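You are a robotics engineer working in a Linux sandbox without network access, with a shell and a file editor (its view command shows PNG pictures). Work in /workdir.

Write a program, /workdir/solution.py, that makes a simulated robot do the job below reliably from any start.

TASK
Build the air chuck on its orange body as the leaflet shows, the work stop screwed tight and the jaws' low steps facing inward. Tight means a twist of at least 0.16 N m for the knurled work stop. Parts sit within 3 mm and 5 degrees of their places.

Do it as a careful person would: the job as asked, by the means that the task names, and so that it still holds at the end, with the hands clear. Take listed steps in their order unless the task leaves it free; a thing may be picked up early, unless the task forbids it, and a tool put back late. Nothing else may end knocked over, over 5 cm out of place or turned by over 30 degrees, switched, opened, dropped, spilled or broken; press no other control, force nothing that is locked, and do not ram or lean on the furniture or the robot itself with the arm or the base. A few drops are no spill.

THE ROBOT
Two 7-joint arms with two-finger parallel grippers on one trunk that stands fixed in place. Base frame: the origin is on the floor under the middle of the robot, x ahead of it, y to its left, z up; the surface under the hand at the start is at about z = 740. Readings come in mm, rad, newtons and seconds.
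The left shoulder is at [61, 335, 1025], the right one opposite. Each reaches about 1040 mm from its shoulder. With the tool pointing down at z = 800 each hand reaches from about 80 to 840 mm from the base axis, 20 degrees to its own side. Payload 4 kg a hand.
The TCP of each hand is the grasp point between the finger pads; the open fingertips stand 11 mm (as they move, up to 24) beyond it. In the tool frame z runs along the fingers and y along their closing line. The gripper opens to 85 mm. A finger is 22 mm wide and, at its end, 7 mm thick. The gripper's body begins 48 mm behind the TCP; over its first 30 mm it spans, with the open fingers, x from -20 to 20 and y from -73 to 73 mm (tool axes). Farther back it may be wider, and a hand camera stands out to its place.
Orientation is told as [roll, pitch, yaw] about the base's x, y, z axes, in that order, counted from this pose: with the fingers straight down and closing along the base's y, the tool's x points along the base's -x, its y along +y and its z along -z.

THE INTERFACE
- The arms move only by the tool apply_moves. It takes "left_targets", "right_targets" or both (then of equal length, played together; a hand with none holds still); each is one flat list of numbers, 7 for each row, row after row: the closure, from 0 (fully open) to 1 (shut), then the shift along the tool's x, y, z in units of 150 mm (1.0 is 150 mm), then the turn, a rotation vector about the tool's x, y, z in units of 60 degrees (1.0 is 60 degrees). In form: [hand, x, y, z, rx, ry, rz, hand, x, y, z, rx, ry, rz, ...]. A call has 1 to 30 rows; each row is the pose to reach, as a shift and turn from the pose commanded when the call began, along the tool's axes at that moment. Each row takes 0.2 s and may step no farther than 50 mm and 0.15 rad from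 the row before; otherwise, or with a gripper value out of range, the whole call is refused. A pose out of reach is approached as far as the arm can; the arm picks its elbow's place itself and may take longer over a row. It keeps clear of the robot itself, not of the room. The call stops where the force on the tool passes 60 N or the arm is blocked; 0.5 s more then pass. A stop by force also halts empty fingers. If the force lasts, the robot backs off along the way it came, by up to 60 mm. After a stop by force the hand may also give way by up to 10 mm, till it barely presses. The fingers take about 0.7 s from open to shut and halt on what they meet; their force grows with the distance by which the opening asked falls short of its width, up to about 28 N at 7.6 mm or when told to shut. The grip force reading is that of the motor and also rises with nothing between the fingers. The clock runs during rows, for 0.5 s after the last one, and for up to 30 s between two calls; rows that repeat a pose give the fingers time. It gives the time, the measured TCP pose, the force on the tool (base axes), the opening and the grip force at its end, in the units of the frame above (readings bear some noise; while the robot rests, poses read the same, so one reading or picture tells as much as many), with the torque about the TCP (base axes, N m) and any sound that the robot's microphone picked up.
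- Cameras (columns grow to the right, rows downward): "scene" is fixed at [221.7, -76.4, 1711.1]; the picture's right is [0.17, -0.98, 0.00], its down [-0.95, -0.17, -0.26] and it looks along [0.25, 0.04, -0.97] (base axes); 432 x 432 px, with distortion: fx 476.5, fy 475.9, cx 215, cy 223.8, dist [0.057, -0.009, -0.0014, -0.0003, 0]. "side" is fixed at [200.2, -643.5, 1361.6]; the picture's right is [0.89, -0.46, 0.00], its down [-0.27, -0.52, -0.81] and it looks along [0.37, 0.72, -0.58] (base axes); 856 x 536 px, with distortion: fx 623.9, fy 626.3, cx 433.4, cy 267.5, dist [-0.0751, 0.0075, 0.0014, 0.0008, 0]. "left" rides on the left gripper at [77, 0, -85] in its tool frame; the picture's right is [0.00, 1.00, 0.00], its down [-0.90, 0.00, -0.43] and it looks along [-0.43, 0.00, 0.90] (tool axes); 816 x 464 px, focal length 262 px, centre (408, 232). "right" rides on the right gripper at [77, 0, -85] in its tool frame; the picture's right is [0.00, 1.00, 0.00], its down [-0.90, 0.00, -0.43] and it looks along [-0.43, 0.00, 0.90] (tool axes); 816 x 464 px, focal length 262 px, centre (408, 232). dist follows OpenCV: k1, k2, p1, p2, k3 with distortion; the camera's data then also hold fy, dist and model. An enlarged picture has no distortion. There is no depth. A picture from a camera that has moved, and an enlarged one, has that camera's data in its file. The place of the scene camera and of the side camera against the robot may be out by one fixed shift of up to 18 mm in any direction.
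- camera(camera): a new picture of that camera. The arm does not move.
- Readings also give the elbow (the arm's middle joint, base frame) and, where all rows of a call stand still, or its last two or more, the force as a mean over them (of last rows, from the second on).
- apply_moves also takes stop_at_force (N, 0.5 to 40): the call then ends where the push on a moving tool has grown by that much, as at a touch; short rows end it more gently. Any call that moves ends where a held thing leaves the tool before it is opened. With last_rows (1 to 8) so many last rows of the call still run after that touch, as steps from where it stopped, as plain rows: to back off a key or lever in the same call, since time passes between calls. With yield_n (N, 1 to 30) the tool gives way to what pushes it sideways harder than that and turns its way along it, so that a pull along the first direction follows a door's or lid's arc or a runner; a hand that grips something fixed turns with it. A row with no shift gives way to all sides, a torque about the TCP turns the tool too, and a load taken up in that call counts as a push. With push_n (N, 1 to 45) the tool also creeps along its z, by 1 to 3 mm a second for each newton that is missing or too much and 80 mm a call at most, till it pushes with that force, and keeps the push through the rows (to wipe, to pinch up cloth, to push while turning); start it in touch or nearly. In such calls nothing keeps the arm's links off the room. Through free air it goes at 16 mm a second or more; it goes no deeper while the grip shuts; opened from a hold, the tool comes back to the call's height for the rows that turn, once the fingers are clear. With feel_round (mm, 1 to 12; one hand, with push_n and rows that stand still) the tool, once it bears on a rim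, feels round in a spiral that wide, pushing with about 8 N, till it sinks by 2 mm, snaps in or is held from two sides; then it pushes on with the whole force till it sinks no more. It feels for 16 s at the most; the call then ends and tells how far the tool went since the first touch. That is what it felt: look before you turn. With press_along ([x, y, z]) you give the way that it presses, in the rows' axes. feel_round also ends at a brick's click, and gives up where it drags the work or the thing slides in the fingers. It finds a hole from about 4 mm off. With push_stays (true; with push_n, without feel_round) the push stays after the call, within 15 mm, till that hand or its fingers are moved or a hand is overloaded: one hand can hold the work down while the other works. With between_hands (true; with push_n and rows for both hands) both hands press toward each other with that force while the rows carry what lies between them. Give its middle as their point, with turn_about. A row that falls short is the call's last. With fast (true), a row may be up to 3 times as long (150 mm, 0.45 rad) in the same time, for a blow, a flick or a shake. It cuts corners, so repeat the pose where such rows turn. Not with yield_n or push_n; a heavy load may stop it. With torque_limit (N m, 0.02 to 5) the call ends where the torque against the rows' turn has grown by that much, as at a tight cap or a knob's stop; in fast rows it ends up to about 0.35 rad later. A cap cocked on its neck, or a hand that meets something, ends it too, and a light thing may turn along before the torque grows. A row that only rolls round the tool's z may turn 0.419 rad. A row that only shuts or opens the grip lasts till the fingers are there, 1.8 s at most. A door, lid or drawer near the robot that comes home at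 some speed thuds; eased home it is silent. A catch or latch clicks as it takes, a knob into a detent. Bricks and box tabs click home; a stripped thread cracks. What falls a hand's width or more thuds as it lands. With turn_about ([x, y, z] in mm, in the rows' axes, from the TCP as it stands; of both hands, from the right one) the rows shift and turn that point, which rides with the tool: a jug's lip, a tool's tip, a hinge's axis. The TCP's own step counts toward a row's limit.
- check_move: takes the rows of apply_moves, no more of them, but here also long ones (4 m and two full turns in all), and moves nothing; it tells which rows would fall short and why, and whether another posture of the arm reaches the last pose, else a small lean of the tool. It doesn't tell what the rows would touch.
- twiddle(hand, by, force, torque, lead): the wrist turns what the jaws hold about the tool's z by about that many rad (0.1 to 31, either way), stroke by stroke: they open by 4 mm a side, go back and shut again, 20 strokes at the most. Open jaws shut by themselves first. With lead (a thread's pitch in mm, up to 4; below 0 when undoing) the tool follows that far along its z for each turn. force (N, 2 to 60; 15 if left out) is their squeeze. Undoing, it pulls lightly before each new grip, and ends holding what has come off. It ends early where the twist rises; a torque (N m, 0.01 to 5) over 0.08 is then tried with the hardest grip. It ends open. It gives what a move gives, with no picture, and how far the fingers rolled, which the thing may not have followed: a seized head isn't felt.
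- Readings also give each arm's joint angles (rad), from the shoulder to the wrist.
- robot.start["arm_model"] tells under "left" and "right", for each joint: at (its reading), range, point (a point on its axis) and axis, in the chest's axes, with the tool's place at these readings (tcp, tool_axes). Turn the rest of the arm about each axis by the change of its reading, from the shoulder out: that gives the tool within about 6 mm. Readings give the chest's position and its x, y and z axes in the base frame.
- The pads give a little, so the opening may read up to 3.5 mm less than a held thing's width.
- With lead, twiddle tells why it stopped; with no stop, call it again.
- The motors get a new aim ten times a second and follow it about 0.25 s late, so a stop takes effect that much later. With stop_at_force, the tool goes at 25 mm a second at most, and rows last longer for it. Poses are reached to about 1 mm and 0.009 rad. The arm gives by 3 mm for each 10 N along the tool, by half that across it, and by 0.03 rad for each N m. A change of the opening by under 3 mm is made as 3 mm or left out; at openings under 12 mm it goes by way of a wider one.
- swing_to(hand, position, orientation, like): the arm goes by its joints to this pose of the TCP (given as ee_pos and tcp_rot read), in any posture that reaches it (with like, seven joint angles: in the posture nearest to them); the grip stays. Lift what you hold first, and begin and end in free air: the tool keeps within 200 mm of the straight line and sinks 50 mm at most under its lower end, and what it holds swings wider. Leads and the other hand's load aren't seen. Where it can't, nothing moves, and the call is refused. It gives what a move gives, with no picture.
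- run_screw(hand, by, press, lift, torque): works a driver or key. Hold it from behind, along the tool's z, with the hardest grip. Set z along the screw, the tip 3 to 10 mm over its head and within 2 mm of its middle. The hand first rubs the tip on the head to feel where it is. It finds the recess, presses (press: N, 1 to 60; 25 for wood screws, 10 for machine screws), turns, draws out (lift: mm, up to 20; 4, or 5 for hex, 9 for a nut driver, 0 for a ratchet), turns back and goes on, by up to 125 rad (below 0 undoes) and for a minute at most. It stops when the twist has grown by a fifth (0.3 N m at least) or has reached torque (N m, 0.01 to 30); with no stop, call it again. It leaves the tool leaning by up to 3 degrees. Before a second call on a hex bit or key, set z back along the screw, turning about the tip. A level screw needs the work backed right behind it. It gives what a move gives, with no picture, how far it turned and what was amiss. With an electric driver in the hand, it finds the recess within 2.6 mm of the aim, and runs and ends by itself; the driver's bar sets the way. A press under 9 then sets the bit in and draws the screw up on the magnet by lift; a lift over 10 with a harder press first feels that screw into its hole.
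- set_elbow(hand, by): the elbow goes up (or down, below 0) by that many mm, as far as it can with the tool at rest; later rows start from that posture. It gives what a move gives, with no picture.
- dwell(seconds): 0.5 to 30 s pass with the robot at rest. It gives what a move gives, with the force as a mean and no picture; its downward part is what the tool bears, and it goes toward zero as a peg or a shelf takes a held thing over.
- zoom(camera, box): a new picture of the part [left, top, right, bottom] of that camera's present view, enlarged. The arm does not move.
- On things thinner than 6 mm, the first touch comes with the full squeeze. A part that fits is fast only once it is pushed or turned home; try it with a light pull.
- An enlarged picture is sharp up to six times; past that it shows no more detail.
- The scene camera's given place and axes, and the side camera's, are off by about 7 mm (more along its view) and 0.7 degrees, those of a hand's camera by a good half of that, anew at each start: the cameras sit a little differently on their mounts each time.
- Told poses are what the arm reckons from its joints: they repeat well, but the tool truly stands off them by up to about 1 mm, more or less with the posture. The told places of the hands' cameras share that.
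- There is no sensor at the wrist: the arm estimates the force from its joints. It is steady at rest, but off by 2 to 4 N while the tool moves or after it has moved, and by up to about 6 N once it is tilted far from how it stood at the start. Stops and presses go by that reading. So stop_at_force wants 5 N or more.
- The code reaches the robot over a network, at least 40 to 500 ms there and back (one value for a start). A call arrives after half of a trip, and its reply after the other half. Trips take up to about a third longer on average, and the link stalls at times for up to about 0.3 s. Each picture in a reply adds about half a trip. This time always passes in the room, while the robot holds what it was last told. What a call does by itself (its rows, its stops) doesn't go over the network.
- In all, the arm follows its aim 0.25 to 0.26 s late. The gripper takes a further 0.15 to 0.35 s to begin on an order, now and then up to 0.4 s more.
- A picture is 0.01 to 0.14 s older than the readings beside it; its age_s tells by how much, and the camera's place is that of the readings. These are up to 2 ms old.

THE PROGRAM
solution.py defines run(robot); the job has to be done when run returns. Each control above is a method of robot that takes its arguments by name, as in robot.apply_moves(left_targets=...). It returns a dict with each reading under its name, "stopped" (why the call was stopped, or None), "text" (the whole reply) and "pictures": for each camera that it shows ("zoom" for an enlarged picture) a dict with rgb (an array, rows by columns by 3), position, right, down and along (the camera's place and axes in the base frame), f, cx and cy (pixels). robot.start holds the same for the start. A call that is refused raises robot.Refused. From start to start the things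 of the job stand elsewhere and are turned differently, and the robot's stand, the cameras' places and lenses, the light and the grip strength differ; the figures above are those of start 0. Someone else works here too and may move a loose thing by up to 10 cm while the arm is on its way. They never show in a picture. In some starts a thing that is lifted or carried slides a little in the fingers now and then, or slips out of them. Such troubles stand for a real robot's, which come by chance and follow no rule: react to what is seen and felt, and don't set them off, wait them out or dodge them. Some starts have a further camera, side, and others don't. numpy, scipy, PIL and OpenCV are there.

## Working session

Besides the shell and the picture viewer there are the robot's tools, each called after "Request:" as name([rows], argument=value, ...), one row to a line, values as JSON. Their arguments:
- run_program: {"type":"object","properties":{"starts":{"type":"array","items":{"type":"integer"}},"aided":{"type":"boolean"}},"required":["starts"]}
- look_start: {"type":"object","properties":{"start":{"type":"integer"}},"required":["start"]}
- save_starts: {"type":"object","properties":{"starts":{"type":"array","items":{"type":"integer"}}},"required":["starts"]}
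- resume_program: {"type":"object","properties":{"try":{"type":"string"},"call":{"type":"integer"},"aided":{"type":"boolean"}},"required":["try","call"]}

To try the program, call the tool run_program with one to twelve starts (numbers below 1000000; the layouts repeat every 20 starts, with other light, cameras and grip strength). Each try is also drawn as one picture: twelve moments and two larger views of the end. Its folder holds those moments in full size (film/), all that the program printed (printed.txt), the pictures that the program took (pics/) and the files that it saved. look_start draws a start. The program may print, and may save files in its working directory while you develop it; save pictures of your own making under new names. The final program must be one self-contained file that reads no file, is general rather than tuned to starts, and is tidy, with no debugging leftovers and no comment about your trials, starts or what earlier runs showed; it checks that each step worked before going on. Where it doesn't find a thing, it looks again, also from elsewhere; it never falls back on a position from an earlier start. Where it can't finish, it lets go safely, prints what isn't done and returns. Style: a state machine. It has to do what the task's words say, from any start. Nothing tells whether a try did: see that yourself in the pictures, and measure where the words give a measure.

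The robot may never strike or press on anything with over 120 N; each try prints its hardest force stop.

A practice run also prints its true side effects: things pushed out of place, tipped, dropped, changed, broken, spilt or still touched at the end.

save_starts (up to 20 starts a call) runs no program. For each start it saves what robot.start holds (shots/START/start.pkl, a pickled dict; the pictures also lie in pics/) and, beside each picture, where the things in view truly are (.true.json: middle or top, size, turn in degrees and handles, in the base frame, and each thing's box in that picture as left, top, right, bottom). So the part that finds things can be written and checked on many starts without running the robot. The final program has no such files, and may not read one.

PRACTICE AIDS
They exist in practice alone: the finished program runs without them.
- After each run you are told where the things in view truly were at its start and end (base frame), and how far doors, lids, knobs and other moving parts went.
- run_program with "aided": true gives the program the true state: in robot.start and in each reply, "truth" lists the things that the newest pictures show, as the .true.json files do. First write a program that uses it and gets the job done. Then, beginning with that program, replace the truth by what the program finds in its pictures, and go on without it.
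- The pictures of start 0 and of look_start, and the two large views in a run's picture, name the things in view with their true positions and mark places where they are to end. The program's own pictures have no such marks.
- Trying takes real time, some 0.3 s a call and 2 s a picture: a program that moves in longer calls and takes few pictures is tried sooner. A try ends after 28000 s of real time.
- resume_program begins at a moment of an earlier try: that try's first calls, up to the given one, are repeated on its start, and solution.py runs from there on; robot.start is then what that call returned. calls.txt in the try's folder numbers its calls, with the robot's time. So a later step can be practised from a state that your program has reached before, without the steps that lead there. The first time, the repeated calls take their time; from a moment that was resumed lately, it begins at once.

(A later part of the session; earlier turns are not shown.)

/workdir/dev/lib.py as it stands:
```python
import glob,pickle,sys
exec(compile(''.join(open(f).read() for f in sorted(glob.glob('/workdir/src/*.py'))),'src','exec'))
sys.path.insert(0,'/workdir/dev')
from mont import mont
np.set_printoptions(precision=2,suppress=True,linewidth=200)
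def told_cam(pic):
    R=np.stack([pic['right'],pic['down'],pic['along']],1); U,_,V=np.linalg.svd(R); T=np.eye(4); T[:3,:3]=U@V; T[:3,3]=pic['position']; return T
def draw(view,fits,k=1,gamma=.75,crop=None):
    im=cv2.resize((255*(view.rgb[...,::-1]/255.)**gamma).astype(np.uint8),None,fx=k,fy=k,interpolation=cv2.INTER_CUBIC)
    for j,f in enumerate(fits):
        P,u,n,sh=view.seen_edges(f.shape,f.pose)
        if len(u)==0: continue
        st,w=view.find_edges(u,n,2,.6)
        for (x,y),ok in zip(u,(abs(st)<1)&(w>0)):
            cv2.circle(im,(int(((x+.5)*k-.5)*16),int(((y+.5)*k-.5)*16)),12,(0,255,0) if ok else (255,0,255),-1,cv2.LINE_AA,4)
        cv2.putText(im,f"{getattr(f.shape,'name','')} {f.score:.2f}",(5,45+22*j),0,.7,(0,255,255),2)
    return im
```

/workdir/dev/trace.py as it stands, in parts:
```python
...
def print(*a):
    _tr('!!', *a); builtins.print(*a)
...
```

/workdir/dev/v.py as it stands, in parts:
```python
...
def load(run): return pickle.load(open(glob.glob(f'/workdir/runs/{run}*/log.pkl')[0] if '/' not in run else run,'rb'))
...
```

View /workdir/runs/037_start227/film.png

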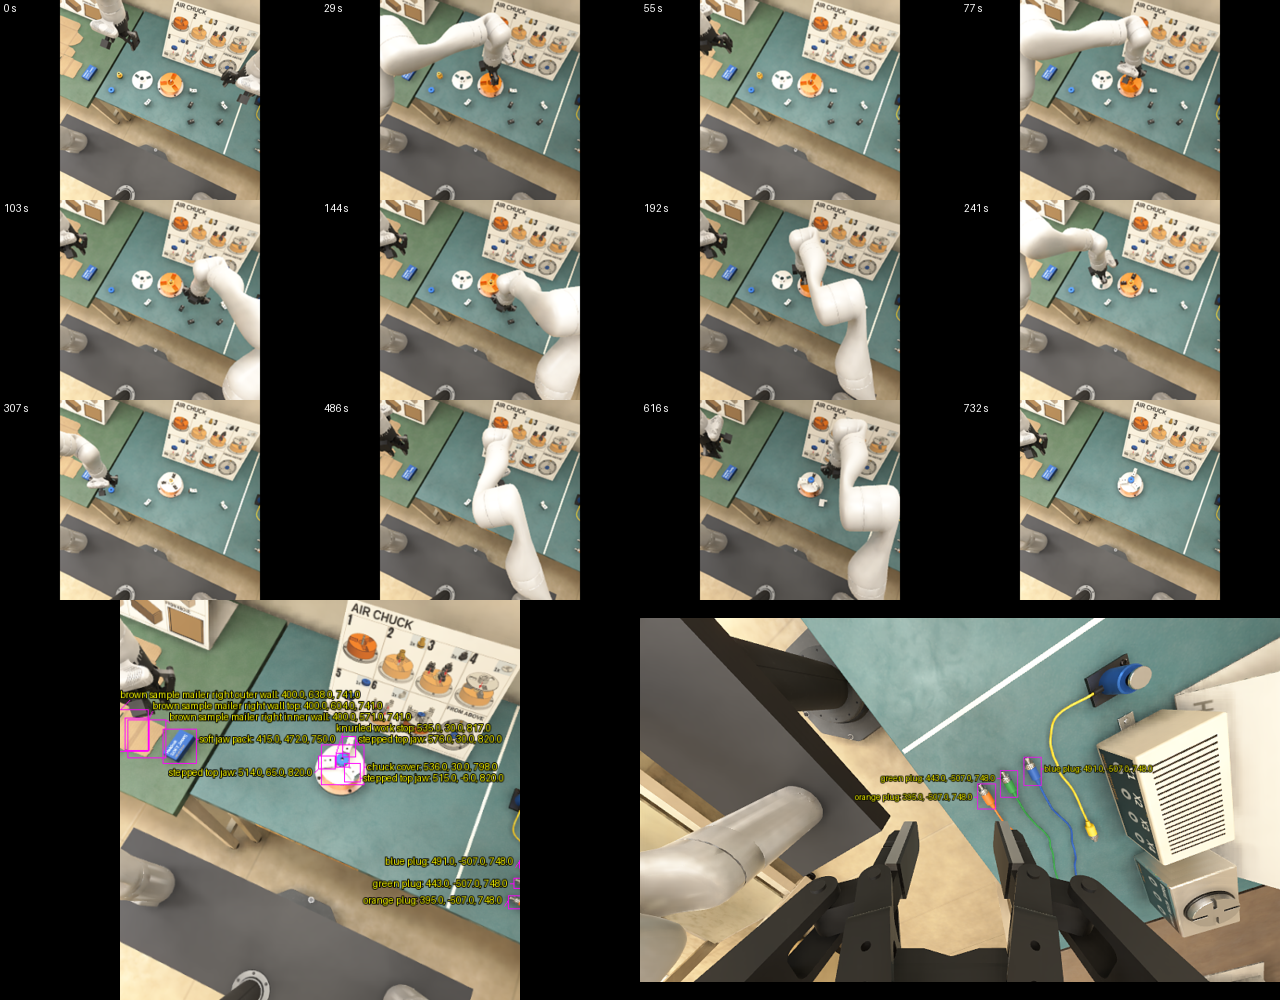

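Request:
run_program(starts=[230,231,232,233,234,235,236,237,238,239])

```text
start 230: the program ran to its end; ended at 754 s after 308 calls; force stops 0; side effects: none; picture: runs/038_start230/film.png
truly, at the start (base frame, mm): chuck piston middle [425.0, 141.0, 759.0], turned -162.0 degrees; chuck cover middle [629.0, 199.0, 752.0], turned 98.0 degrees; master jaw middle [457.0, -129.0, 759.0], turned -15.0 degrees; stepped top jaw middle [396.0, 25.0, 760.0], turned -60.0 degrees; master jaw middle [475.0, -61.0, 759.0], turned -63.0 degrees; stepped top jaw middle [583.0, -51.0, 760.0], turned 50.0 degrees; master jaw middle [635.0, -149.0, 759.0], turned 19.0 degrees; stepped top jaw middle [353.0, -64.0, 760.0], turned -37.0 degrees; knurled work stop middle [349.0, 127.0, 747.0], turned -36.0 degrees; blue plug middle [491.0, -457.0, 748.0], turned 0.0 degrees; green plug middle [443.0, -457.0, 748.0], turned 0.0 degrees; orange plug middle [395.0, -457.0, 748.0], turned 0.0 degrees; air chuck leaflet middle [816.0, 90.0, 873.0], turned -91.0 degrees
truly, at the end (base frame, mm): chuck piston middle [535.0, 80.0, 788.0], turned -162.0 degrees; chuck cover middle [535.0, 80.0, 798.0], turned 30.0 degrees; master jaw middle [573.0, 80.0, 789.0], turned 0.0 degrees; stepped top jaw middle [515.0, 45.0, 820.0], turned -120.0 degrees; master jaw middle [516.0, 113.0, 789.0], turned -60.0 degrees; stepped top jaw middle [514.0, 116.0, 820.0], turned 120.0 degrees; master jaw middle [516.0, 47.0, 789.0], turned -120.0 degrees; stepped top jaw middle [576.0, 80.0, 820.0], turned 0.0 degrees; knurled work stop middle [535.0, 80.0, 817.0], turned -156.0 degrees; soft jaw pack middle [415.0, 522.0, 750.0], turned -4.0 degrees; orange plug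 middle [395.0, -457.0, 748.0], turned 0.0 degrees; green plug middle [443.0, -457.0, 748.0], turned 0.0 degrees; blue plug middle [491.0, -457.0, 748.0], turned 0.0 degrees
truly, parts that move: brown sample mailer right inner wall turns from 90 (shut) to 0 (open) degrees: 0 at the start, 0 to 0 on the way, 0 at the end; brown sample mailer right wall top turns from 90 (shut) to 0 (open) degrees: 0 at the start, 0 to 0 on the way, 0 at the end; brown sample mailer right outer wall turns from 90 (shut) to 0 (open) degrees: -0 at the start, -0 to -0 on the way, -0 at the end; brown sample mailer right front ear turns from 90 (shut) to 0 (open) degrees: -0 at the start, -0 to -0 on the way, -0 at the end; brown sample mailer right back ear turns from 90 (shut) to 0 (open) degrees: 0 at the start, 0 to 0 on the way, 0 at the end; brown sample mailer right lid wing turns from 90 (shut) to 0 (open) degrees: 0 at the start, 0 to 0 on the way, 0 at the end
Setback in carry: the right arm stopped short: stopped in row 6 (right hand): the held thing left the tool; the commanded pose is now the measured one
Setback in carry: the left arm stopped short: stopped in row 4 (left hand): the held thing left the tool; the commanded pose is now the measured one
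Setback in pick: the top jaw is no longer where it was
The chuck is built: all parts are in their places and the work stop is tight.

start 231: the program ran to its end; ended at 749 s after 288 calls; force stops 0; side effects: none; picture: runs/038_start231/film.png
truly, at the start (base frame, mm): chuck piston middle [638.0, -84.0, 759.0], turned 38.0 degrees; chuck cover middle [442.0, 142.0, 752.0], turned -159.0 degrees; master jaw middle [491.0, -85.0, 759.0], turned 34.0 degrees; stepped top jaw middle [555.0, -230.0, 760.0], turned -164.0 degrees; master jaw middle [554.0, 165.0, 759.0], turned 171.0 degrees; stepped top jaw middle [707.0, 173.0, 760.0], turned -93.0 degrees; master jaw middle [674.0, -318.0, 759.0], turned 178.0 degrees; stepped top jaw middle [412.0, -128.0, 760.0], turned 146.0 degrees; knurled work stop middle [452.0, -24.0, 747.0], turned -178.0 degrees; soft jaw pack middle [465.0, 472.0, 750.0], turned -4.0 degrees; green plug middle [493.0, -507.0, 748.0], turned 0.0 degrees; orange plug middle [445.0, -507.0, 748.0], turned 0.0 degrees; blue plug middle [541.0, -507.0, 748.0], turned 0.0 degrees; air chuck leaflet middle [863.0, 34.0, 873.0], turned -91.0 degrees
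truly, at the end (base frame, mm): chuck piston middle [585.0, 30.0, 788.0], turned 38.0 degrees; chuck cover middle [585.0, 30.0, 798.0], turned 150.0 degrees; master jaw middle [566.0, -3.0, 789.0], turned 60.0 degrees; stepped top jaw middle [565.0, 66.0, 820.0], turned 120.0 degrees; master jaw middle [566.0, 63.0, 789.0], turned 120.0 degrees; stepped top jaw middle [564.0, -6.0, 820.0], turned -120.0 degrees; master jaw middle [623.0, 30.0, 789.0], turned 180.0 degrees; stepped top jaw middle [627.0, 30.0, 820.0], turned 0.0 degrees; knurled work stop middle [585.0, 30.0, 817.0], turned 52.0 degrees; soft jaw pack middle [465.0, 472.0, 750.0], turned -4.0 degrees; orange plug middle [445.0, -507.0, 748.0], turned 0.0 degrees; green plug middle [493.0, -507.0, 748.0], turned 0.0 degrees; blue plug middle [541.0, -507.0, 748.0], turned 0.0 degrees; brown sample mailer right inner wall middle [450.0, 571.0, 741.0], turned to 0.0 degrees (shut 90.0, open 0.0); brown sample mailer right wall top middle [450.0, 604.0, 741.0], turned to 0.0 degrees (shut 90.0, open 0.0); brown sample mailer right outer wall middle [450.0, 638.0, 741.0], turned to -0.0 degrees (shut 90.0, open 0.0)
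truly, parts that move: brown sample mailer right inner wall turns from 90 (shut) to 0 (open) degrees: 0 at the start, 0 to 0 on the way, 0 at the end; brown sample mailer right wall top turns from 90 (shut) to 0 (open) degrees: 0 at the start, 0 to 0 on the way, 0 at the end; brown sample mailer right outer wall turns from 90 (shut) to 0 (open) degrees: -0 at the start, -0 to -0 on the way, -0 at the end; brown sample mailer right front ear turns from 90 (shut) to 0 (open) degrees: -0 at the start, -0 to -0 on the way, -0 at the end; brown sample mailer right back ear turns from 90 (shut) to 0 (open) degrees: 0 at the start, 0 to 0 on the way, 0 at the end
Setback in carry: the left arm stopped short: stopped in row 4 (left hand): the held thing left the tool; the commanded pose is now the measured one
Setback in carry: the right arm stopped short: stopped in row 6 (right hand): the held thing left the tool; the commanded pose is now the measured one
The chuck is built: all parts are in their places and the work stop is tight.

start 232: the program ran to its end; ended at 502 s after 221 calls; force stops 0; side effects: none; picture: runs/038_start232/film.png
truly, at the start (base frame, mm): chuck piston middle [657.0, -134.0, 759.0], turned 133.0 degrees; chuck cover middle [452.0, 157.0, 752.0], turned -118.0 degrees; master jaw middle [418.0, -68.0, 759.0], turned 96.0 degrees; stepped top jaw middle [605.0, -152.0, 760.0], turned 74.0 degrees; master jaw middle [664.0, -333.0, 759.0], turned 52.0 degrees; stepped top jaw middle [369.0, -203.0, 760.0], turned 96.0 degrees; master jaw middle [360.0, -93.0, 759.0], turned 111.0 degrees; stepped top jaw middle [442.0, -221.0, 760.0], turned -36.0 degrees; knurled work stop middle [610.0, 166.0, 747.0], turned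 12.0 degrees; soft jaw pack middle [415.0, 422.0, 750.0], turned -4.0 degrees; green plug middle [443.0, -557.0, 748.0], turned 0.0 degrees; blue plug middle [491.0, -557.0, 748.0], turned 0.0 degrees; orange plug middle [395.0, -557.0, 748.0], turned 0.0 degrees; air chuck leaflet middle [805.0, -82.0, 873.0], turned -91.0 degrees
truly, at the end (base frame, mm): chuck piston middle [535.0, -20.0, 788.0], turned 133.0 degrees; chuck cover middle [535.0, -20.0, 798.0], turned -90.0 degrees; master jaw middle [516.0, -52.0, 789.0], turned 60.0 degrees; stepped top jaw middle [515.0, 16.0, 820.0], turned 120.0 degrees; master jaw middle [573.0, -20.0, 789.0], turned 0.0 degrees; stepped top jaw middle [514.0, -55.0, 820.0], turned -120.0 degrees; master jaw middle [516.0, 13.0, 789.0], turned 120.0 degrees; stepped top jaw middle [576.0, -20.0, 820.0], turned 0.0 degrees; knurled work stop middle [535.0, -20.0, 817.0], turned -148.0 degrees; soft jaw pack middle [415.0, 422.0, 750.0], turned -4.0 degrees; orange plug middle [395.0, -557.0, 748.0], turned 0.0 degrees; green plug middle [443.0, -557.0, 748.0], turned 0.0 degrees; blue plug middle [491.0, -557.0, 748.0], turned 0.0 degrees; brown sample mailer right inner wall middle [400.0, 521.0, 741.0], turned to 0.0 degrees (shut 90.0, open 0.0); brown sample mailer right wall top middle [400.0, 554.0, 741.0], turned to 0.0 degrees (shut 90.0, open 0.0); brown sample mailer right outer wall middle [400.0, 588.0, 741.0], turned to -0.0 degrees (shut 90.0, open 0.0)
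truly, parts that move: brown sample mailer right inner wall turns from 90 (shut) to 0 (open) degrees: 0 at the start, 0 to 0 on the way, 0 at the end; brown sample mailer right wall top turns from 90 (shut) to 0 (open) degrees: 0 at the start, 0 to 0 on the way, 0 at the end; brown sample mailer right outer wall turns from 90 (shut) to 0 (open) degrees: -0 at the start, -0 to -0 on the way, -0 at the end; brown sample mailer right back ear turns from 90 (shut) to 0 (open) degrees: 0 at the start, 0 to 0 on the way, 0 at the end; brown sample mailer right front ear turns from 90 (shut) to 0 (open) degrees: -0 at the start, -0 to -0 on the way, -0 at the end; brown sample mailer right lid wing turns from 90 (shut) to 0 (open) degrees: 0 at the start, 0 to 0 on the way, 0 at the end
The chuck is built: all parts are in their places and the work stop is tight.

start 233: the program ran to its end; ended at 728 s after 274 calls; force stops 0; side effects: none; picture: runs/038_start233/film.png
truly, at the start (base frame, mm): chuck piston middle [414.0, 139.0, 759.0], turned -10.0 degrees; chuck cover middle [448.0, -4.0, 752.0], turned -76.0 degrees; master jaw middle [666.0, -125.0, 759.0], turned -52.0 degrees; stepped top jaw middle [588.0, -158.0, 760.0], turned -59.0 degrees; master jaw middle [725.0, -306.0, 759.0], turned -138.0 degrees; stepped top jaw middle [593.0, -235.0, 760.0], turned 8.0 degrees; master jaw middle [632.0, 118.0, 759.0], turned 81.0 degrees; stepped top jaw middle [705.0, -222.0, 760.0], turned 115.0 degrees; knurled work stop middle [590.0, 230.0, 747.0], turned 125.0 degrees; soft jaw pack middle [465.0, 422.0, 750.0], turned -4.0 degrees; brown sample mailer right inner wall middle [450.0, 521.0, 741.0], turned to 0.0 degrees (shut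 90.0, open 0.0); brown sample mailer right wall top middle [450.0, 554.0, 741.0], turned to 0.0 degrees (shut 90.0, open 0.0)
truly, at the end (base frame, mm): chuck piston middle [585.0, -20.0, 788.0], turned -9.0 degrees; chuck cover middle [585.0, -19.0, 798.0], turned -90.0 degrees; master jaw middle [623.0, -20.0, 789.0], turned 0.0 degrees; stepped top jaw middle [626.0, -20.0, 820.0], turned 0.0 degrees; master jaw middle [566.0, 13.0, 789.0], turned -60.0 degrees; stepped top jaw middle [565.0, 16.0, 820.0], turned 120.0 degrees; master jaw middle [566.0, -53.0, 789.0], turned 60.0 degrees; stepped top jaw middle [565.0, -55.0, 820.0], turned -120.0 degrees; knurled work stop middle [585.0, -20.0, 817.0], turned -33.0 degrees; soft jaw pack middle [465.0, 422.0, 750.0], turned -4.0 degrees; brown sample mailer right inner wall middle [450.0, 521.0, 741.0], turned to 0.0 degrees (shut 90.0, open 0.0); orange plug middle [445.0, -557.0, 748.0], turned 0.0 degrees; brown sample mailer right wall top middle [450.0, 554.0, 741.0], turned to 0.0 degrees (shut 90.0, open 0.0); green plug middle [493.0, -557.0, 748.0], turned 0.0 degrees; brown sample mailer right outer wall middle [450.0, 588.0, 741.0], turned to -0.0 degrees (shut 90.0, open 0.0); brown sample mailer right front ear middle [364.0, 597.0, 741.0], turned to -0.0 degrees (shut 90.0, open 0.0)
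truly, parts that move: brown sample mailer right inner wall turns from 90 (shut) to 0 (open) degrees: 0 at the start, 0 to 0 on the way, 0 at the end; brown sample mailer right wall top turns from 90 (shut) to 0 (open) degrees: 0 at the start, 0 to 0 on the way, 0 at the end; brown sample mailer right outer wall turns from 90 (shut) to 0 (open) degrees: -0 at the start, -0 to -0 on the way, -0 at the end; brown sample mailer right front ear turns from 90 (shut) to 0 (open) degrees: -0 at the start, -0 to -0 on the way, -0 at the end; brown sample mailer right back ear turns from 90 (shut) to 0 (open) degrees: 0 at the start, 0 to 0 on the way, 0 at the end; brown sample mailer right lid wing turns from 90 (shut) to 0 (open) degrees: 0 at the start, 0 to 0 on the way, 0 at the end
Setback in carry: the left arm stopped short: stopped in row 9 (left hand): the held thing left the tool; the commanded pose is now the measured one
The chuck is built: all parts are in their places and the work stop is tight.

start 234: the program ran to its end; ended at 603 s after 239 calls; force stops 0; side effects: none; picture: runs/038_start234/film.png
truly, at the start (base frame, mm): chuck piston middle [430.0, 238.0, 759.0], turned 167.0 degrees; chuck cover middle [530.0, 313.0, 752.0], turned 171.0 degrees; master jaw middle [461.0, -159.0, 759.0], turned -74.0 degrees; stepped top jaw middle [473.0, 167.0, 760.0], turned 82.0 degrees; master jaw middle [614.0, -109.0, 759.0], turned -49.0 degrees; stepped top jaw middle [397.0, -35.0, 760.0], turned -114.0 degrees; master jaw middle [543.0, -109.0, 759.0], turned 94.0 degrees; stepped top jaw middle [634.0, -36.0, 760.0], turned -103.0 degrees; knurled work stop middle [667.0, 31.0, 747.0], turned 3.0 degrees; blue plug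 middle [491.0, -458.0, 748.0], turned 0.0 degrees; green plug middle [443.0, -458.0, 748.0], turned 0.0 degrees; orange plug middle [395.0, -458.0, 748.0], turned 0.0 degrees; air chuck leaflet middle [804.0, 80.0, 873.0], turned -90.0 degrees; soft jaw pack middle [415.0, 522.0, 750.0], turned -4.0 degrees
truly, at the end (base frame, mm): chuck piston middle [535.0, 80.0, 788.0], turned 149.0 degrees; chuck cover middle [535.0, 80.0, 798.0], turned 150.0 degrees; master jaw middle [516.0, 112.0, 789.0], turned -60.0 degrees; stepped top jaw middle [515.0, 115.0, 820.0], turned 120.0 degrees; master jaw middle [573.0, 80.0, 789.0], turned 0.0 degrees; stepped top jaw middle [514.0, 44.0, 820.0], turned -121.0 degrees; master jaw middle [516.0, 47.0, 789.0], turned 59.0 degrees; stepped top jaw middle [576.0, 80.0, 820.0], turned 0.0 degrees; knurled work stop middle [535.0, 80.0, 817.0], turned -127.0 degrees; orange plug middle [395.0, -458.0, 748.0], turned 0.0 degrees; green plug middle [443.0, -458.0, 748.0], turned 0.0 degrees; blue plug middle [491.0, -458.0, 748.0], turned 0.0 degrees; soft jaw pack middle [415.0, 522.0, 750.0], turned -4.0 degrees; brown sample mailer right inner wall middle [400.0, 621.0, 741.0], turned to 0.0 degrees (shut 90.0, open 0.0); brown sample mailer right wall top middle [400.0, 654.0, 741.0], turned to 0.0 degrees (shut 90.0, open 0.0); brown sample mailer right outer wall middle [400.0, 688.0, 741.0], turned to -0.0 degrees (shut 90.0, open 0.0)
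truly, parts that move: brown sample mailer right inner wall turns from 90 (shut) to 0 (open) degrees: 0 at the start, 0 to 0 on the way, 0 at the end; brown sample mailer right wall top turns from 90 (shut) to 0 (open) degrees: 0 at the start, 0 to 0 on the way, 0 at the end; brown sample mailer right outer wall turns from 90 (shut) to 0 (open) degrees: -0 at the start, -0 to -0 on the way, -0 at the end; brown sample mailer right front ear turns from 90 (shut) to 0 (open) degrees: -0 at the start, -0 to -0 on the way, -0 at the end; brown sample mailer right back ear turns from 90 (shut) to 0 (open) degrees: 0 at the start, 0 to 0 on the way, 0 at the end; brown sample mailer right lid wing turns from 90 (shut) to 0 (open) degrees: 0 at the start, 0 to 0 on the way, 0 at the end
Setback in pick: the piston is no longer where it was
The chuck is built: all parts are in their places and the work stop is tight.

start 235: the program ran to its end; ended at 1569 s after 574 calls; force stops 0; side effects: ck piston on the floor; picture: runs/038_start235/film.png
truly, at the start (base frame, mm): chuck piston middle [410.0, 45.0, 759.0], turned -78.0 degrees; chuck cover middle [598.0, 98.0, 752.0], turned -142.0 degrees; master jaw middle [477.0, 88.0, 759.0], turned 116.0 degrees; stepped top jaw middle [455.0, -129.0, 760.0], turned -31.0 degrees; master jaw middle [602.0, -140.0, 759.0], turned 94.0 degrees; stepped top jaw middle [643.0, -191.0, 760.0], turned 1.0 degrees; master jaw middle [517.0, -104.0, 759.0], turned -174.0 degrees; stepped top jaw middle [620.0, -315.0, 760.0], turned 35.0 degrees; knurled work stop middle [473.0, -222.0, 747.0], turned 19.0 degrees; blue plug middle [491.0, -557.0, 748.0], turned 0.0 degrees; green plug middle [443.0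, -557.0, 748.0], turned 0.0 degrees; orange plug middle [395.0, -557.0, 748.0], turned 0.0 degrees; air chuck leaflet middle [804.0, -20.0, 873.0], turned -90.0 degrees
truly, at the end (base frame, mm): chuck piston middle [443.0, 684.0, 16.0], turned -82.0 degrees; chuck cover middle [598.0, 98.0, 752.0], turned -142.0 degrees; master jaw middle [490.0, 96.0, 759.0], turned 115.0 degrees; stepped top jaw middle [455.0, -129.0, 760.0], turned -31.0 degrees; master jaw middle [602.0, -140.0, 759.0], turned 94.0 degrees; stepped top jaw middle [643.0, -191.0, 760.0], turned 1.0 degrees; master jaw middle [517.0, -104.0, 759.0], turned -174.0 degrees; stepped top jaw middle [620.0, -315.0, 760.0], turned 35.0 degrees; knurled work stop middle [473.0, -222.0, 747.0], turned 19.0 degrees; orange plug middle [395.0, -557.0, 748.0], turned 0.0 degrees; green plug middle [443.0, -557.0, 748.0], turned 0.0 degrees; blue plug middle [491.0, -557.0, 748.0], turned 0.0 degrees; air chuck leaflet middle [804.0, -20.0, 873.0], turned -90.0 degrees; soft jaw pack middle [415.0, 422.0, 750.0], turned -4.0 degrees
truly, parts that move: brown sample mailer right inner wall turns from 90 (shut) to 0 (open) degrees: 0 at the start, 0 to 0 on the way, 0 at the end; brown sample mailer right wall top turns from 90 (shut) to 0 (open) degrees: 0 at the start, 0 to 0 on the way, 0 at the end; brown sample mailer right outer wall turns from 90 (shut) to 0 (open) degrees: -0 at the start, -0 to -0 on the way, -0 at the end; brown sample mailer right front ear turns from 90 (shut) to 0 (open) degrees: -0 at the start, -0 to -0 on the way, -0 at the end; brown sample mailer right back ear turns from 90 (shut) to 0 (open) degrees: 0 at the start, 0 to 0 on the way, 0 at the end; brown sample mailer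 right lid wing turns from 90 (shut) to 0 (open) degrees: 0 at the start, 0 to 0 on the way, 0 at the end; brown sample mailer front wall turns from 90 (shut) to 0 (open) degrees: 0 at the start, 0 to 0 on the way, 0 at the end; brown sample mailer back wall turns from 90 (shut) to 0 (open) degrees: -0 at the start, -0 to -0 on the way, -0 at the end
Setback in carry: the left arm stopped short: stopped in row 4 (left hand): the held thing left the tool; the commanded pose is now the measured one
Setback in survey: no piston is to be seen
Setback in survey: no piston is to be seen
Setback in pick: the piston is no longer where it was
Setback in survey: no piston is to be seen
Not done. Still to be put in or made fast: 1 x piston, 3 x master jaw, 1 x cover, 1 x work stop, 3 x top jaw

start 236: the program ran to its end; ended at 556 s after 229 calls; force stops 0; side effects: none; picture: runs/038_start236/film.png
truly, at the start (base frame, mm): chuck piston middle [416.0, 70.0, 759.0], turned -74.0 degrees; chuck cover middle [623.0, 293.0, 752.0], turned -2.0 degrees; master jaw middle [446.0, -99.0, 759.0], turned 93.0 degrees; stepped top jaw middle [684.0, -212.0, 760.0], turned 64.0 degrees; master jaw middle [650.0, -48.0, 759.0], turned 167.0 degrees; stepped top jaw middle [586.0, -203.0, 760.0], turned 179.0 degrees; master jaw middle [670.0, 33.0, 759.0], turned 91.0 degrees; stepped top jaw middle [573.0, -51.0, 760.0], turned 21.0 degrees; knurled work stop middle [419.0, 305.0, 747.0], turned 176.0 degrees; blue plug middle [491.0, -458.0, 748.0], turned 0.0 degrees; green plug middle [443.0, -458.0, 748.0], turned 0.0 degrees; air chuck leaflet middle [810.0, 39.0, 873.0], turned -92.0 degrees; orange plug middle [395.0, -458.0, 748.0], turned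 0.0 degrees
truly, at the end (base frame, mm): chuck piston middle [535.0, 80.0, 788.0], turned -74.0 degrees; chuck cover middle [535.0, 80.0, 798.0], turned 30.0 degrees; master jaw middle [516.0, 47.0, 789.0], turned 60.0 degrees; stepped top jaw middle [515.0, 115.0, 820.0], turned 120.0 degrees; master jaw middle [573.0, 80.0, 789.0], turned -180.0 degrees; stepped top jaw middle [515.0, 45.0, 820.0], turned -120.0 degrees; master jaw middle [516.0, 113.0, 789.0], turned 120.0 degrees; stepped top jaw middle [576.0, 81.0, 820.0], turned 0.0 degrees; knurled work stop middle [535.0, 80.0, 817.0], turned 21.0 degrees; orange plug middle [395.0, -458.0, 748.0], turned 0.0 degrees; green plug middle [443.0, -458.0, 748.0], turned 0.0 degrees; blue plug middle [491.0, -458.0, 748.0], turned 0.0 degrees; soft jaw pack middle [415.0, 522.0, 750.0], turned -4.0 degrees; brown sample mailer right inner wall middle [400.0, 621.0, 741.0], turned to 0.0 degrees (shut 90.0, open 0.0); brown sample mailer right wall top middle [400.0, 654.0, 741.0], turned to 0.0 degrees (shut 90.0, open 0.0); brown sample mailer right outer wall middle [400.0, 688.0, 741.0], turned to -0.0 degrees (shut 90.0, open 0.0)
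truly, parts that move: brown sample mailer right inner wall turns from 90 (shut) to 0 (open) degrees: 0 at the start, 0 to 0 on the way, 0 at the end; brown sample mailer right wall top turns from 90 (shut) to 0 (open) degrees: 0 at the start, 0 to 0 on the way, 0 at the end; brown sample mailer right outer wall turns from 90 (shut) to 0 (open) degrees: -0 at the start, -0 to -0 on the way, -0 at the end; brown sample mailer right front ear turns from 90 (shut) to 0 (open) degrees: -0 at the start, -0 to -0 on the way, -0 at the end; brown sample mailer right back ear turns from 90 (shut) to 0 (open) degrees: 0 at the start, 0 to 0 on the way, 0 at the end; brown sample mailer right lid wing turns from 90 (shut) to 0 (open) degrees: 0 at the start, 0 to 0 on the way, 0 at the end
The chuck is built: all parts are in their places and the work stop is tight.

start 237: the program ran to its end; ended at 663 s after 257 calls; force stops 0; side effects: none; picture: runs/038_start237/film.png
truly, at the start (base frame, mm): chuck piston middle [414.0, 261.0, 759.0], turned -48.0 degrees; chuck cover middle [565.0, 195.0, 752.0], turned -7.0 degrees; master jaw middle [443.0, -84.0, 759.0], turned 28.0 degrees; stepped top jaw middle [554.0, -109.0, 760.0], turned 0.0 degrees; master jaw middle [502.0, -217.0, 759.0], turned -139.0 degrees; stepped top jaw middle [432.0, -190.0, 760.0], turned 170.0 degrees; master jaw middle [650.0, -118.0, 759.0], turned -153.0 degrees; stepped top jaw middle [387.0, 5.0, 760.0], turned 169.0 degrees; knurled work stop middle [398.0, 115.0, 747.0], turned -119.0 degrees; blue plug middle [491.0, -508.0, 748.0], turned 0.0 degrees; green plug middle [443.0, -508.0, 748.0], turned 0.0 degrees; orange plug middle [395.0, -508.0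, 748.0], turned 0.0 degrees
truly, at the end (base frame, mm): chuck piston middle [535.0, 30.0, 788.0], turned -78.0 degrees; chuck cover middle [535.0, 30.0, 798.0], turned 30.0 degrees; master jaw middle [516.0, -3.0, 789.0], turned 60.0 degrees; stepped top jaw middle [576.0, 30.0, 820.0], turned 0.0 degrees; master jaw middle [516.0, 63.0, 789.0], turned -60.0 degrees; stepped top jaw middle [514.0, -6.0, 820.0], turned -120.0 degrees; master jaw middle [573.0, 30.0, 789.0], turned -180.0 degrees; stepped top jaw middle [514.0, 66.0, 820.0], turned 120.0 degrees; knurled work stop middle [535.0, 30.0, 817.0], turned 111.0 degrees; orange plug middle [395.0, -508.0, 748.0], turned 0.0 degrees; green plug middle [443.0, -508.0, 748.0], turned 0.0 degrees; soft jaw pack middle [415.0, 472.0, 750.0], turned -4.0 degrees; blue plug middle [491.0, -508.0, 748.0], turned 0.0 degrees; brown sample mailer right inner wall middle [400.0, 571.0, 741.0], turned to 0.0 degrees (shut 90.0, open 0.0); brown sample mailer right wall top middle [400.0, 604.0, 741.0], turned to 0.0 degrees (shut 90.0, open 0.0); brown sample mailer right outer wall middle [400.0, 638.0, 741.0], turned to -0.0 degrees (shut 90.0, open 0.0)
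truly, parts that move: brown sample mailer right inner wall turns from 90 (shut) to 0 (open) degrees: 0 at the start, 0 to 0 on the way, 0 at the end; brown sample mailer right wall top turns from 90 (shut) to 0 (open) degrees: 0 at the start, 0 to 0 on the way, 0 at the end; brown sample mailer right outer wall turns from 90 (shut) to 0 (open) degrees: -0 at the start, -0 to -0 on the way, -0 at the end; brown sample mailer right back ear turns from 90 (shut) to 0 (open) degrees: 0 at the start, 0 to 0 on the way, 0 at the end; brown sample mailer right front ear turns from 90 (shut) to 0 (open) degrees: -0 at the start, -0 to -0 on the way, -0 at the end
Setback in insert: the master jaw does not go in
Setback in carry: the right arm stopped short: stopped in row 5 (right hand): the held thing left the tool; the commanded pose is now the measured one
Setback in carry: the left arm stopped short: stopped in row 6 (left hand): the held thing left the tool; the commanded pose is now the measured one
The chuck is built: all parts are in their places and the work stop is tight.

start 238: the program ran to its end; ended at 599 s after 232 calls; force stops 0; side effects: none; picture: runs/038_start238/film.png
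truly, at the start (base frame, mm): chuck piston middle [329.0, 30.0, 759.0], turned -105.0 degrees; chuck cover middle [581.0, 115.0, 752.0], turned 114.0 degrees; master jaw middle [657.0, -146.0, 759.0], turned 166.0 degrees; stepped top jaw middle [435.0, -182.0, 760.0], turned 174.0 degrees; master jaw middle [359.0, -33.0, 759.0], turned 164.0 degrees; stepped top jaw middle [491.0, -337.0, 760.0], turned -115.0 degrees; master jaw middle [516.0, -235.0, 759.0], turned 116.0 degrees; stepped top jaw middle [581.0, -354.0, 760.0], turned -103.0 degrees; knurled work stop middle [365.0, 170.0, 747.0], turned -27.0 degrees; soft jaw pack middle [415.0, 372.0, 750.0], turned -4.0 degrees; air chuck leaflet middle [817.0, -69.0, 873.0], turned -88.0 degrees
truly, at the end (base frame, mm): chuck piston middle [535.0, -70.0, 788.0], turned -135.0 degrees; chuck cover middle [536.0, -70.0, 798.0], turned 150.0 degrees; master jaw middle [573.0, -70.0, 789.0], turned 180.0 degrees; stepped top jaw middle [515.0, -105.0, 820.0], turned -120.0 degrees; master jaw middle [516.0, -37.0, 789.0], turned 120.0 degrees; stepped top jaw middle [515.0, -34.0, 820.0], turned 120.0 degrees; master jaw middle [516.0, -103.0, 789.0], turned 60.0 degrees; stepped top jaw middle [576.0, -69.0, 820.0], turned 0.0 degrees; knurled work stop middle [535.0, -70.0, 817.0], turned 171.0 degrees; soft jaw pack middle [415.0, 372.0, 750.0], turned -4.0 degrees; brown sample mailer right inner wall middle [400.0, 471.0, 741.0], turned to 0.0 degrees (shut 90.0, open 0.0); brown sample mailer right wall top middle [400.0, 504.0, 741.0], turned to 0.0 degrees (shut 90.0, open 0.0); brown sample mailer right outer wall middle [400.0, 538.0, 741.0], turned to -0.0 degrees (shut 90.0, open 0.0); brown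 sample mailer right front ear middle [314.0, 547.0, 741.0], turned to -0.0 degrees (shut 90.0, open 0.0); brown sample mailer right back ear middle [485.0, 547.0, 741.0], turned to 0.0 degrees (shut 90.0, open 0.0); orange plug middle [395.0, -607.0, 748.0], turned 0.0 degrees
truly, parts that move: brown sample mailer right inner wall turns from 90 (shut) to 0 (open) degrees: 0 at the start, 0 to 0 on the way, 0 at the end; brown sample mailer right wall top turns from 90 (shut) to 0 (open) degrees: 0 at the start, 0 to 0 on the way, 0 at the end; brown sample mailer right outer wall turns from 90 (shut) to 0 (open) degrees: -0 at the start, -0 to -0 on the way, -0 at the end; brown sample mailer right front ear turns from 90 (shut) to 0 (open) degrees: -0 at the start, -0 to -0 on the way, -0 at the end; brown sample mailer right back ear turns from 90 (shut) to 0 (open) degrees: 0 at the start, 0 to 0 on the way, 0 at the end; brown sample mailer right lid wing turns from 90 (shut) to 0 (open) degrees: 0 at the start, 0 to 0 on the way, 0 at the end
Setback in pick: the master jaw is no longer where it was
The chuck is built: all parts are in their places and the work stop is tight.

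start 239: the program ran to its end; ended at 798 s after 284 calls; force stops 0; side effects: none; picture: runs/038_start239/film.png
truly, at the start (base frame, mm): chuck piston middle [505.0, 11.0, 759.0], turned 18.0 degrees; chuck cover middle [657.0, 246.0, 752.0], turned -34.0 degrees; master jaw middle [651.0, -283.0, 759.0], turned 84.0 degrees; stepped top jaw middle [451.0, -133.0, 760.0], turned 104.0 degrees; master jaw middle [507.0, -182.0, 759.0], turned 101.0 degrees; stepped top jaw middle [730.0, -64.0, 760.0], turned -110.0 degrees; master jaw middle [765.0, -140.0, 759.0], turned -121.0 degrees; stepped top jaw middle [602.0, -80.0, 760.0], turned 40.0 degrees; knurled work stop middle [497.0, 246.0, 747.0], turned -91.0 degrees
truly, at the end (base frame, mm): chuck piston middle [635.0, 30.0, 788.0], turned 18.0 degrees; chuck cover middle [635.0, 30.0, 798.0], turned -90.0 degrees; master jaw middle [616.0, 63.0, 789.0], turned 120.0 degrees; stepped top jaw middle [614.0, 65.0, 820.0], turned 120.0 degrees; master jaw middle [616.0, -3.0, 789.0], turned 60.0 degrees; stepped top jaw middle [676.0, 30.0, 820.0], turned 0.0 degrees; master jaw middle [673.0, 30.0, 789.0], turned 0.0 degrees; stepped top jaw middle [615.0, -6.0, 820.0], turned -120.0 degrees; knurled work stop middle [635.0, 30.0, 817.0], turned 111.0 degrees; soft jaw pack middle [515.0, 472.0, 750.0], turned -4.0 degrees; orange plug middle [495.0, -508.0, 748.0], turned 0.0 degrees; green plug middle [543.0, -508.0, 748.0], turned 0.0 degrees; brown sample mailer right inner wall middle [500.0, 571.0, 741.0], turned to 0.0 degrees (shut 90.0, open 0.0); blue plug middle [591.0, -508.0, 748.0], turned 0.0 degrees; brown sample mailer right wall top middle [500.0, 604.0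, 741.0], turned to 0.0 degrees (shut 90.0, open 0.0); brown sample mailer right front ear middle [414.0, 647.0, 741.0], turned to -0.0 degrees (shut 90.0, open 0.0)
truly, parts that move: brown sample mailer right inner wall turns from 90 (shut) to 0 (open) degrees: 0 at the start, 0 to 0 on the way, 0 at the end; brown sample mailer right wall top turns from 90 (shut) to 0 (open) degrees: 0 at the start, 0 to 0 on the way, 0 at the end; brown sample mailer right front ear turns from 90 (shut) to 0 (open) degrees: -0 at the start, -0 to -0 on the way, -0 at the end; brown sample mailer right outer wall turns from 90 (shut) to 0 (open) degrees: -0 at the start, -0 to -0 on the way, -0 at the end; brown sample mailer right back ear turns from 90 (shut) to 0 (open) degrees: 0 at the start, 0 to 0 on the way, 0 at the end
Setback in insert: the master jaw does not go in
Setback in aim: the cover sits askew in the fingers
The chuck is built: all parts are in their places and the work stop is tight.
```

View /workdir/runs/038_start235/film.png

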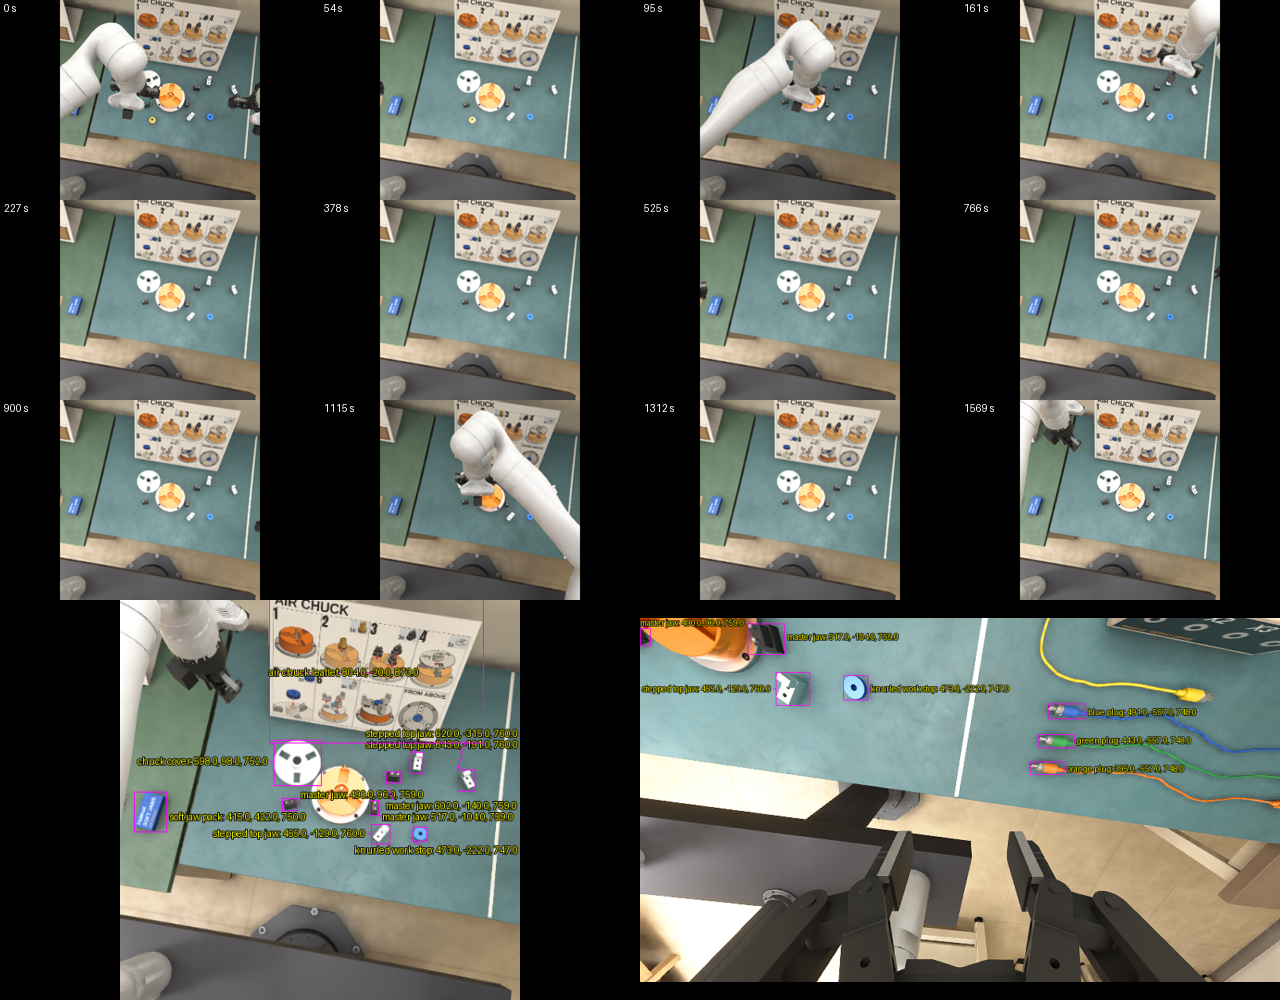

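```bash
cd /workdir && ls runs/038_start235 && ls runs/038_start235/pics | grep png | wc -l && sed -n 1,75p runs/038_start235/calls.txt | cut -c1-200; cat dev/v.py | head -50
```

```text
calls.txt
film
film.png
pics
printed.txt
solution.py
454
1 0.1 s zoom
2 1.4 s zoom
3 2.7 s camera
4 3.0 s zoom
5 3.8 s camera
6 4.3 s zoom
7 5.6 s zoom
8 6.9 s zoom
9 7.8 s zoom
10 9.1 s zoom
11 10.3 s zoom
12 11.6 s zoom
13 12.9 s zoom
14 13.8 s zoom
15 17.7 s apply_moves
16 20.2 s apply_moves
17 22.2 s apply_moves
18 22.4 s zoom
19 28.0 s apply_moves
20 30.5 s apply_moves
21 30.6 s zoom
22 32.5 s apply_moves
23 35.5 s apply_moves
24 39.1 s apply_moves
25 40.6 s apply_moves
26 40.8 s zoom
27 46.0 s apply_moves
28 48.5 s apply_moves
29 48.6 s zoom
30 50.8 s apply_moves
31 53.8 s apply_moves
32 58.9 s apply_moves
33 62.1 s apply_moves
34 63.4 s apply_moves
35 63.6 s zoom
36 65.1 s apply_moves
37 67.5 s apply_moves
38 68.8 s apply_moves
39 70.7 s apply_moves
40 72.0 s apply_moves
41 73.6 s apply_moves
42 74.9 s apply_moves
43 76.5 s apply_moves
44 78.5 s apply_moves
45 78.7 s camera
46 79.3 s zoom
47 83.0 s zoom
48 83.8 s zoom
49 86.1 s zoom
50 86.6 s zoom
51 87.0 s zoom
52 94.7 s zoom
53 97.8 s zoom
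54 101.2 s camera
55 102.0 s zoom
56 103.0 s zoom
57 108.4 s zoom
58 114.6 s zoom
59 119.0 s zoom
60 121.0 s zoom
61 126.0 s zoom
62 135.6 s apply_moves
63 140.6 s apply_moves
64 143.2 s apply_moves
65 143.4 s camera
66 144.2 s zoom
67 150.9 s zoom
68 158.7 s zoom
69 160.7 s zoom
70 165.2 s zoom
71 169.3 s zoom
72 171.1 s zoom
73 173.0 s zoom
74 179.1 s zoom
75 179.5 s zoom
"""usage: v.py RUN idx... [-a all fits] [-n no overlay] [-s scale] [-c cols]"""
from lib import *
SH={s.name:s for s in (BODY,PISTON,MASTER_JAW,COVER,WORK_STOP,TOP_JAW)}
def load(run): return pickle.load(open(glob.glob(f'/workdir/runs/{run}*/log.pkl')[0] if '/' not in run else run,'rb'))
def view_of(l):
    pic=dict(l['pic'],rgb=cv2.imdecode(l['png'],1))
    sc=l['screens']; return View(pic,l['camera'],[Fit(gripper(l['opening']),p) for n,p in sc if n=='gripper'],[Fit(SH[n],p) for n,p in sc if n in SH])
if __name__=='__main__':
    a=sys.argv[1:]; opt=lambda k,d:(type(d)(a[a.index(k)+1]) if k in a else d)
    sc,cols=opt('-s',1.0),opt('-c',2); ims=[]; L=None
    for i,x in enumerate(a):
        if x[0]=='-' or a[i-1] in('-s','-c'): continue
        if not x.isdigit(): L=load(x); run=x; continue
        l=L[int(x)]; v=view_of(l)
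        fs=[Fit(SH[n] if n in SH else finger_pads(85),p,s) for n,p,s,_ in l['fits'] if n in SH or n=='pads']
        if fs and '-a' not in a: fs=[max(fs,key=v.evidence)]
        im=draw(v,[] if '-n' in a else fs); cv2.putText(im,f"{run} #{x} {l['state']} {l['arm']}",(5,20),0,.6,(255,255,0),2); ims.append(im)
    mont(ims,'/workdir/tmp/m.png',cols,sc)
```

```bash
cd /workdir && ls runs/038_start235/film runs/038_start235/pics | head -60 | tr '\n' ' '; python3 - <<'E'
import cv2,glob,numpy as np
r='runs/038_start235/'
fs=sorted(glob.glob(r+'film/*'))
ps=sorted(glob.glob(r+'pics/*.png'))
sel=[p for p in ps if any(k in p for k in ('045_','054_'))]
print(sel,fs[:4])
ims=[cv2.imread(p) for p in sel]+[cv2.imread(f) for f in fs[1:3]]
H=464
ims=[cv2.resize(i,(int(i.shape[1]*H/i.shape[0]),H)) for i in ims]
rows=[np.hstack([ims[i],ims[i+2]]) for i in range(2)] if len(ims)==4 else ims
w=max(x.shape[1] for x in rows)
cv2.imwrite('tmp/m.png',np.vstack([np.pad(x,((0,0),(0,w-x.shape[1]),(0,0))) for x in rows]))
E
```

```text
runs/038_start235/film: 00_0s.png 01_54s.png 02_95s.png 03_161s.png 04_227s.png 05_378s.png 06_525s.png 07_766s.png 08_900s.png 09_1115s.png 10_1312s.png 11_1569s.png  runs/038_start235/pics: 000_left.json 000_left.png 000_right.json 000_right.png 000_scene.json 000_scene.png 000_side.json 000_side.png 001_zoom.json 001_zoom.png 002_zoom.json 002_zoom.png 003_left.json 003_left.png 004_zoom.json 004_zoom.png 005_left.json 005_left.png 006_zoom.json 006_zoom.png 007_zoom.json 007_zoom.png 009_zoom.json 009_zoom.png 010_zoom.json 010_zoom.png 011_zoom.json 011_zoom.png 012_zoom.json 012_zoom.png 013_zoom.json 013_zoom.png 015_zoom.json 015_zoom.png 016_zoom.json 016_zoom.png 021_zoom.json 021_zoom.png 025_zoom.json 025_zoom.png 032_zoom.json 032_zoom.png 036_zoom.json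 036_zoom.png 044_zoom.json [] ['runs/038_start235/film/00_0s.png', 'runs/038_start235/film/01_54s.png', 'runs/038_start235/film/02_95s.png', 'runs/038_start235/film/03_161s.png']
```

View /workdir/tmp/m.png

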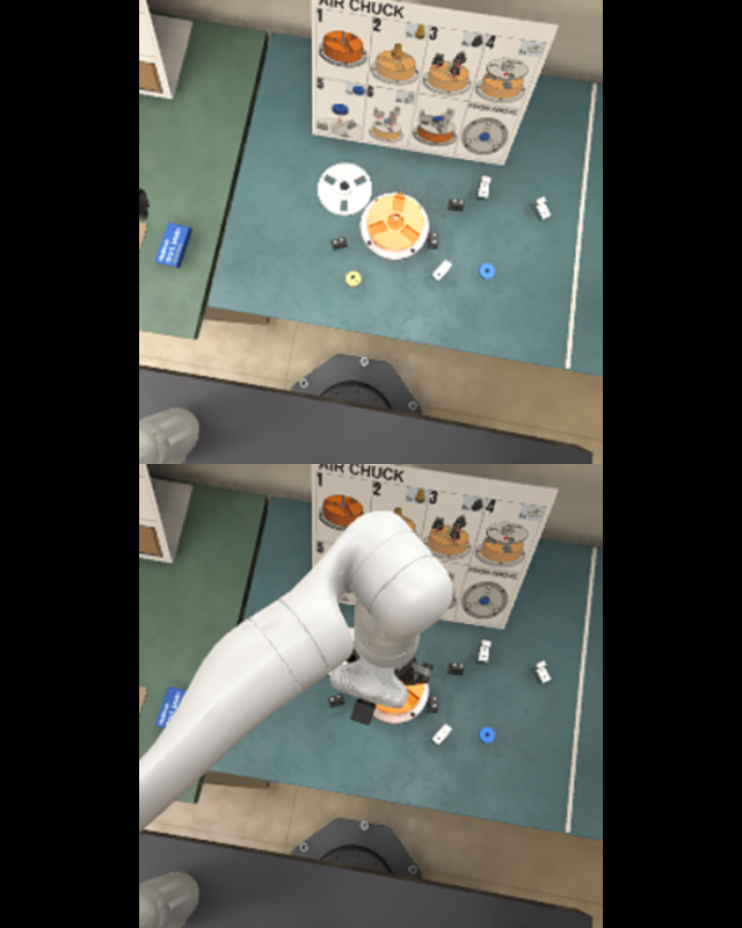

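```bash
cd /workdir && ls runs/038_start235/pics/*left.png | head -6; f=$(ls runs/038_start235/pics/*left.png | sed -n 4p); cp $f tmp/m.png; echo $f; python3 -c "
import json;print(json.load(open('${f%.png}.json')))"; for r in runs/03[5-8]_*; do echo $r $(grep -c "left the tool" $r/printed.txt); done | awk '{s+=$2;n++; if($2>0)k++} END{print s,n,k}'
```

```text
runs/038_start235/pics/000_left.png
runs/038_start235/pics/003_left.png
runs/038_start235/pics/005_left.png
runs/038_start235/pics/057_left.png
runs/038_start235/pics/108_left.png
runs/038_start235/pics/150_left.png
runs/038_start235/pics/057_left.png
{'position': [410.9, 18.3, 1135.0], 'right': [0.161, 0.987, 0.002], 'down': [0.8905, -0.1461, 0.4309], 'along': [0.4255, -0.0676, -0.9024], 'f': 262.3, 'cx': 408.0, 'cy': 232.0, 'age_s': 0.091}
26 38 18
```

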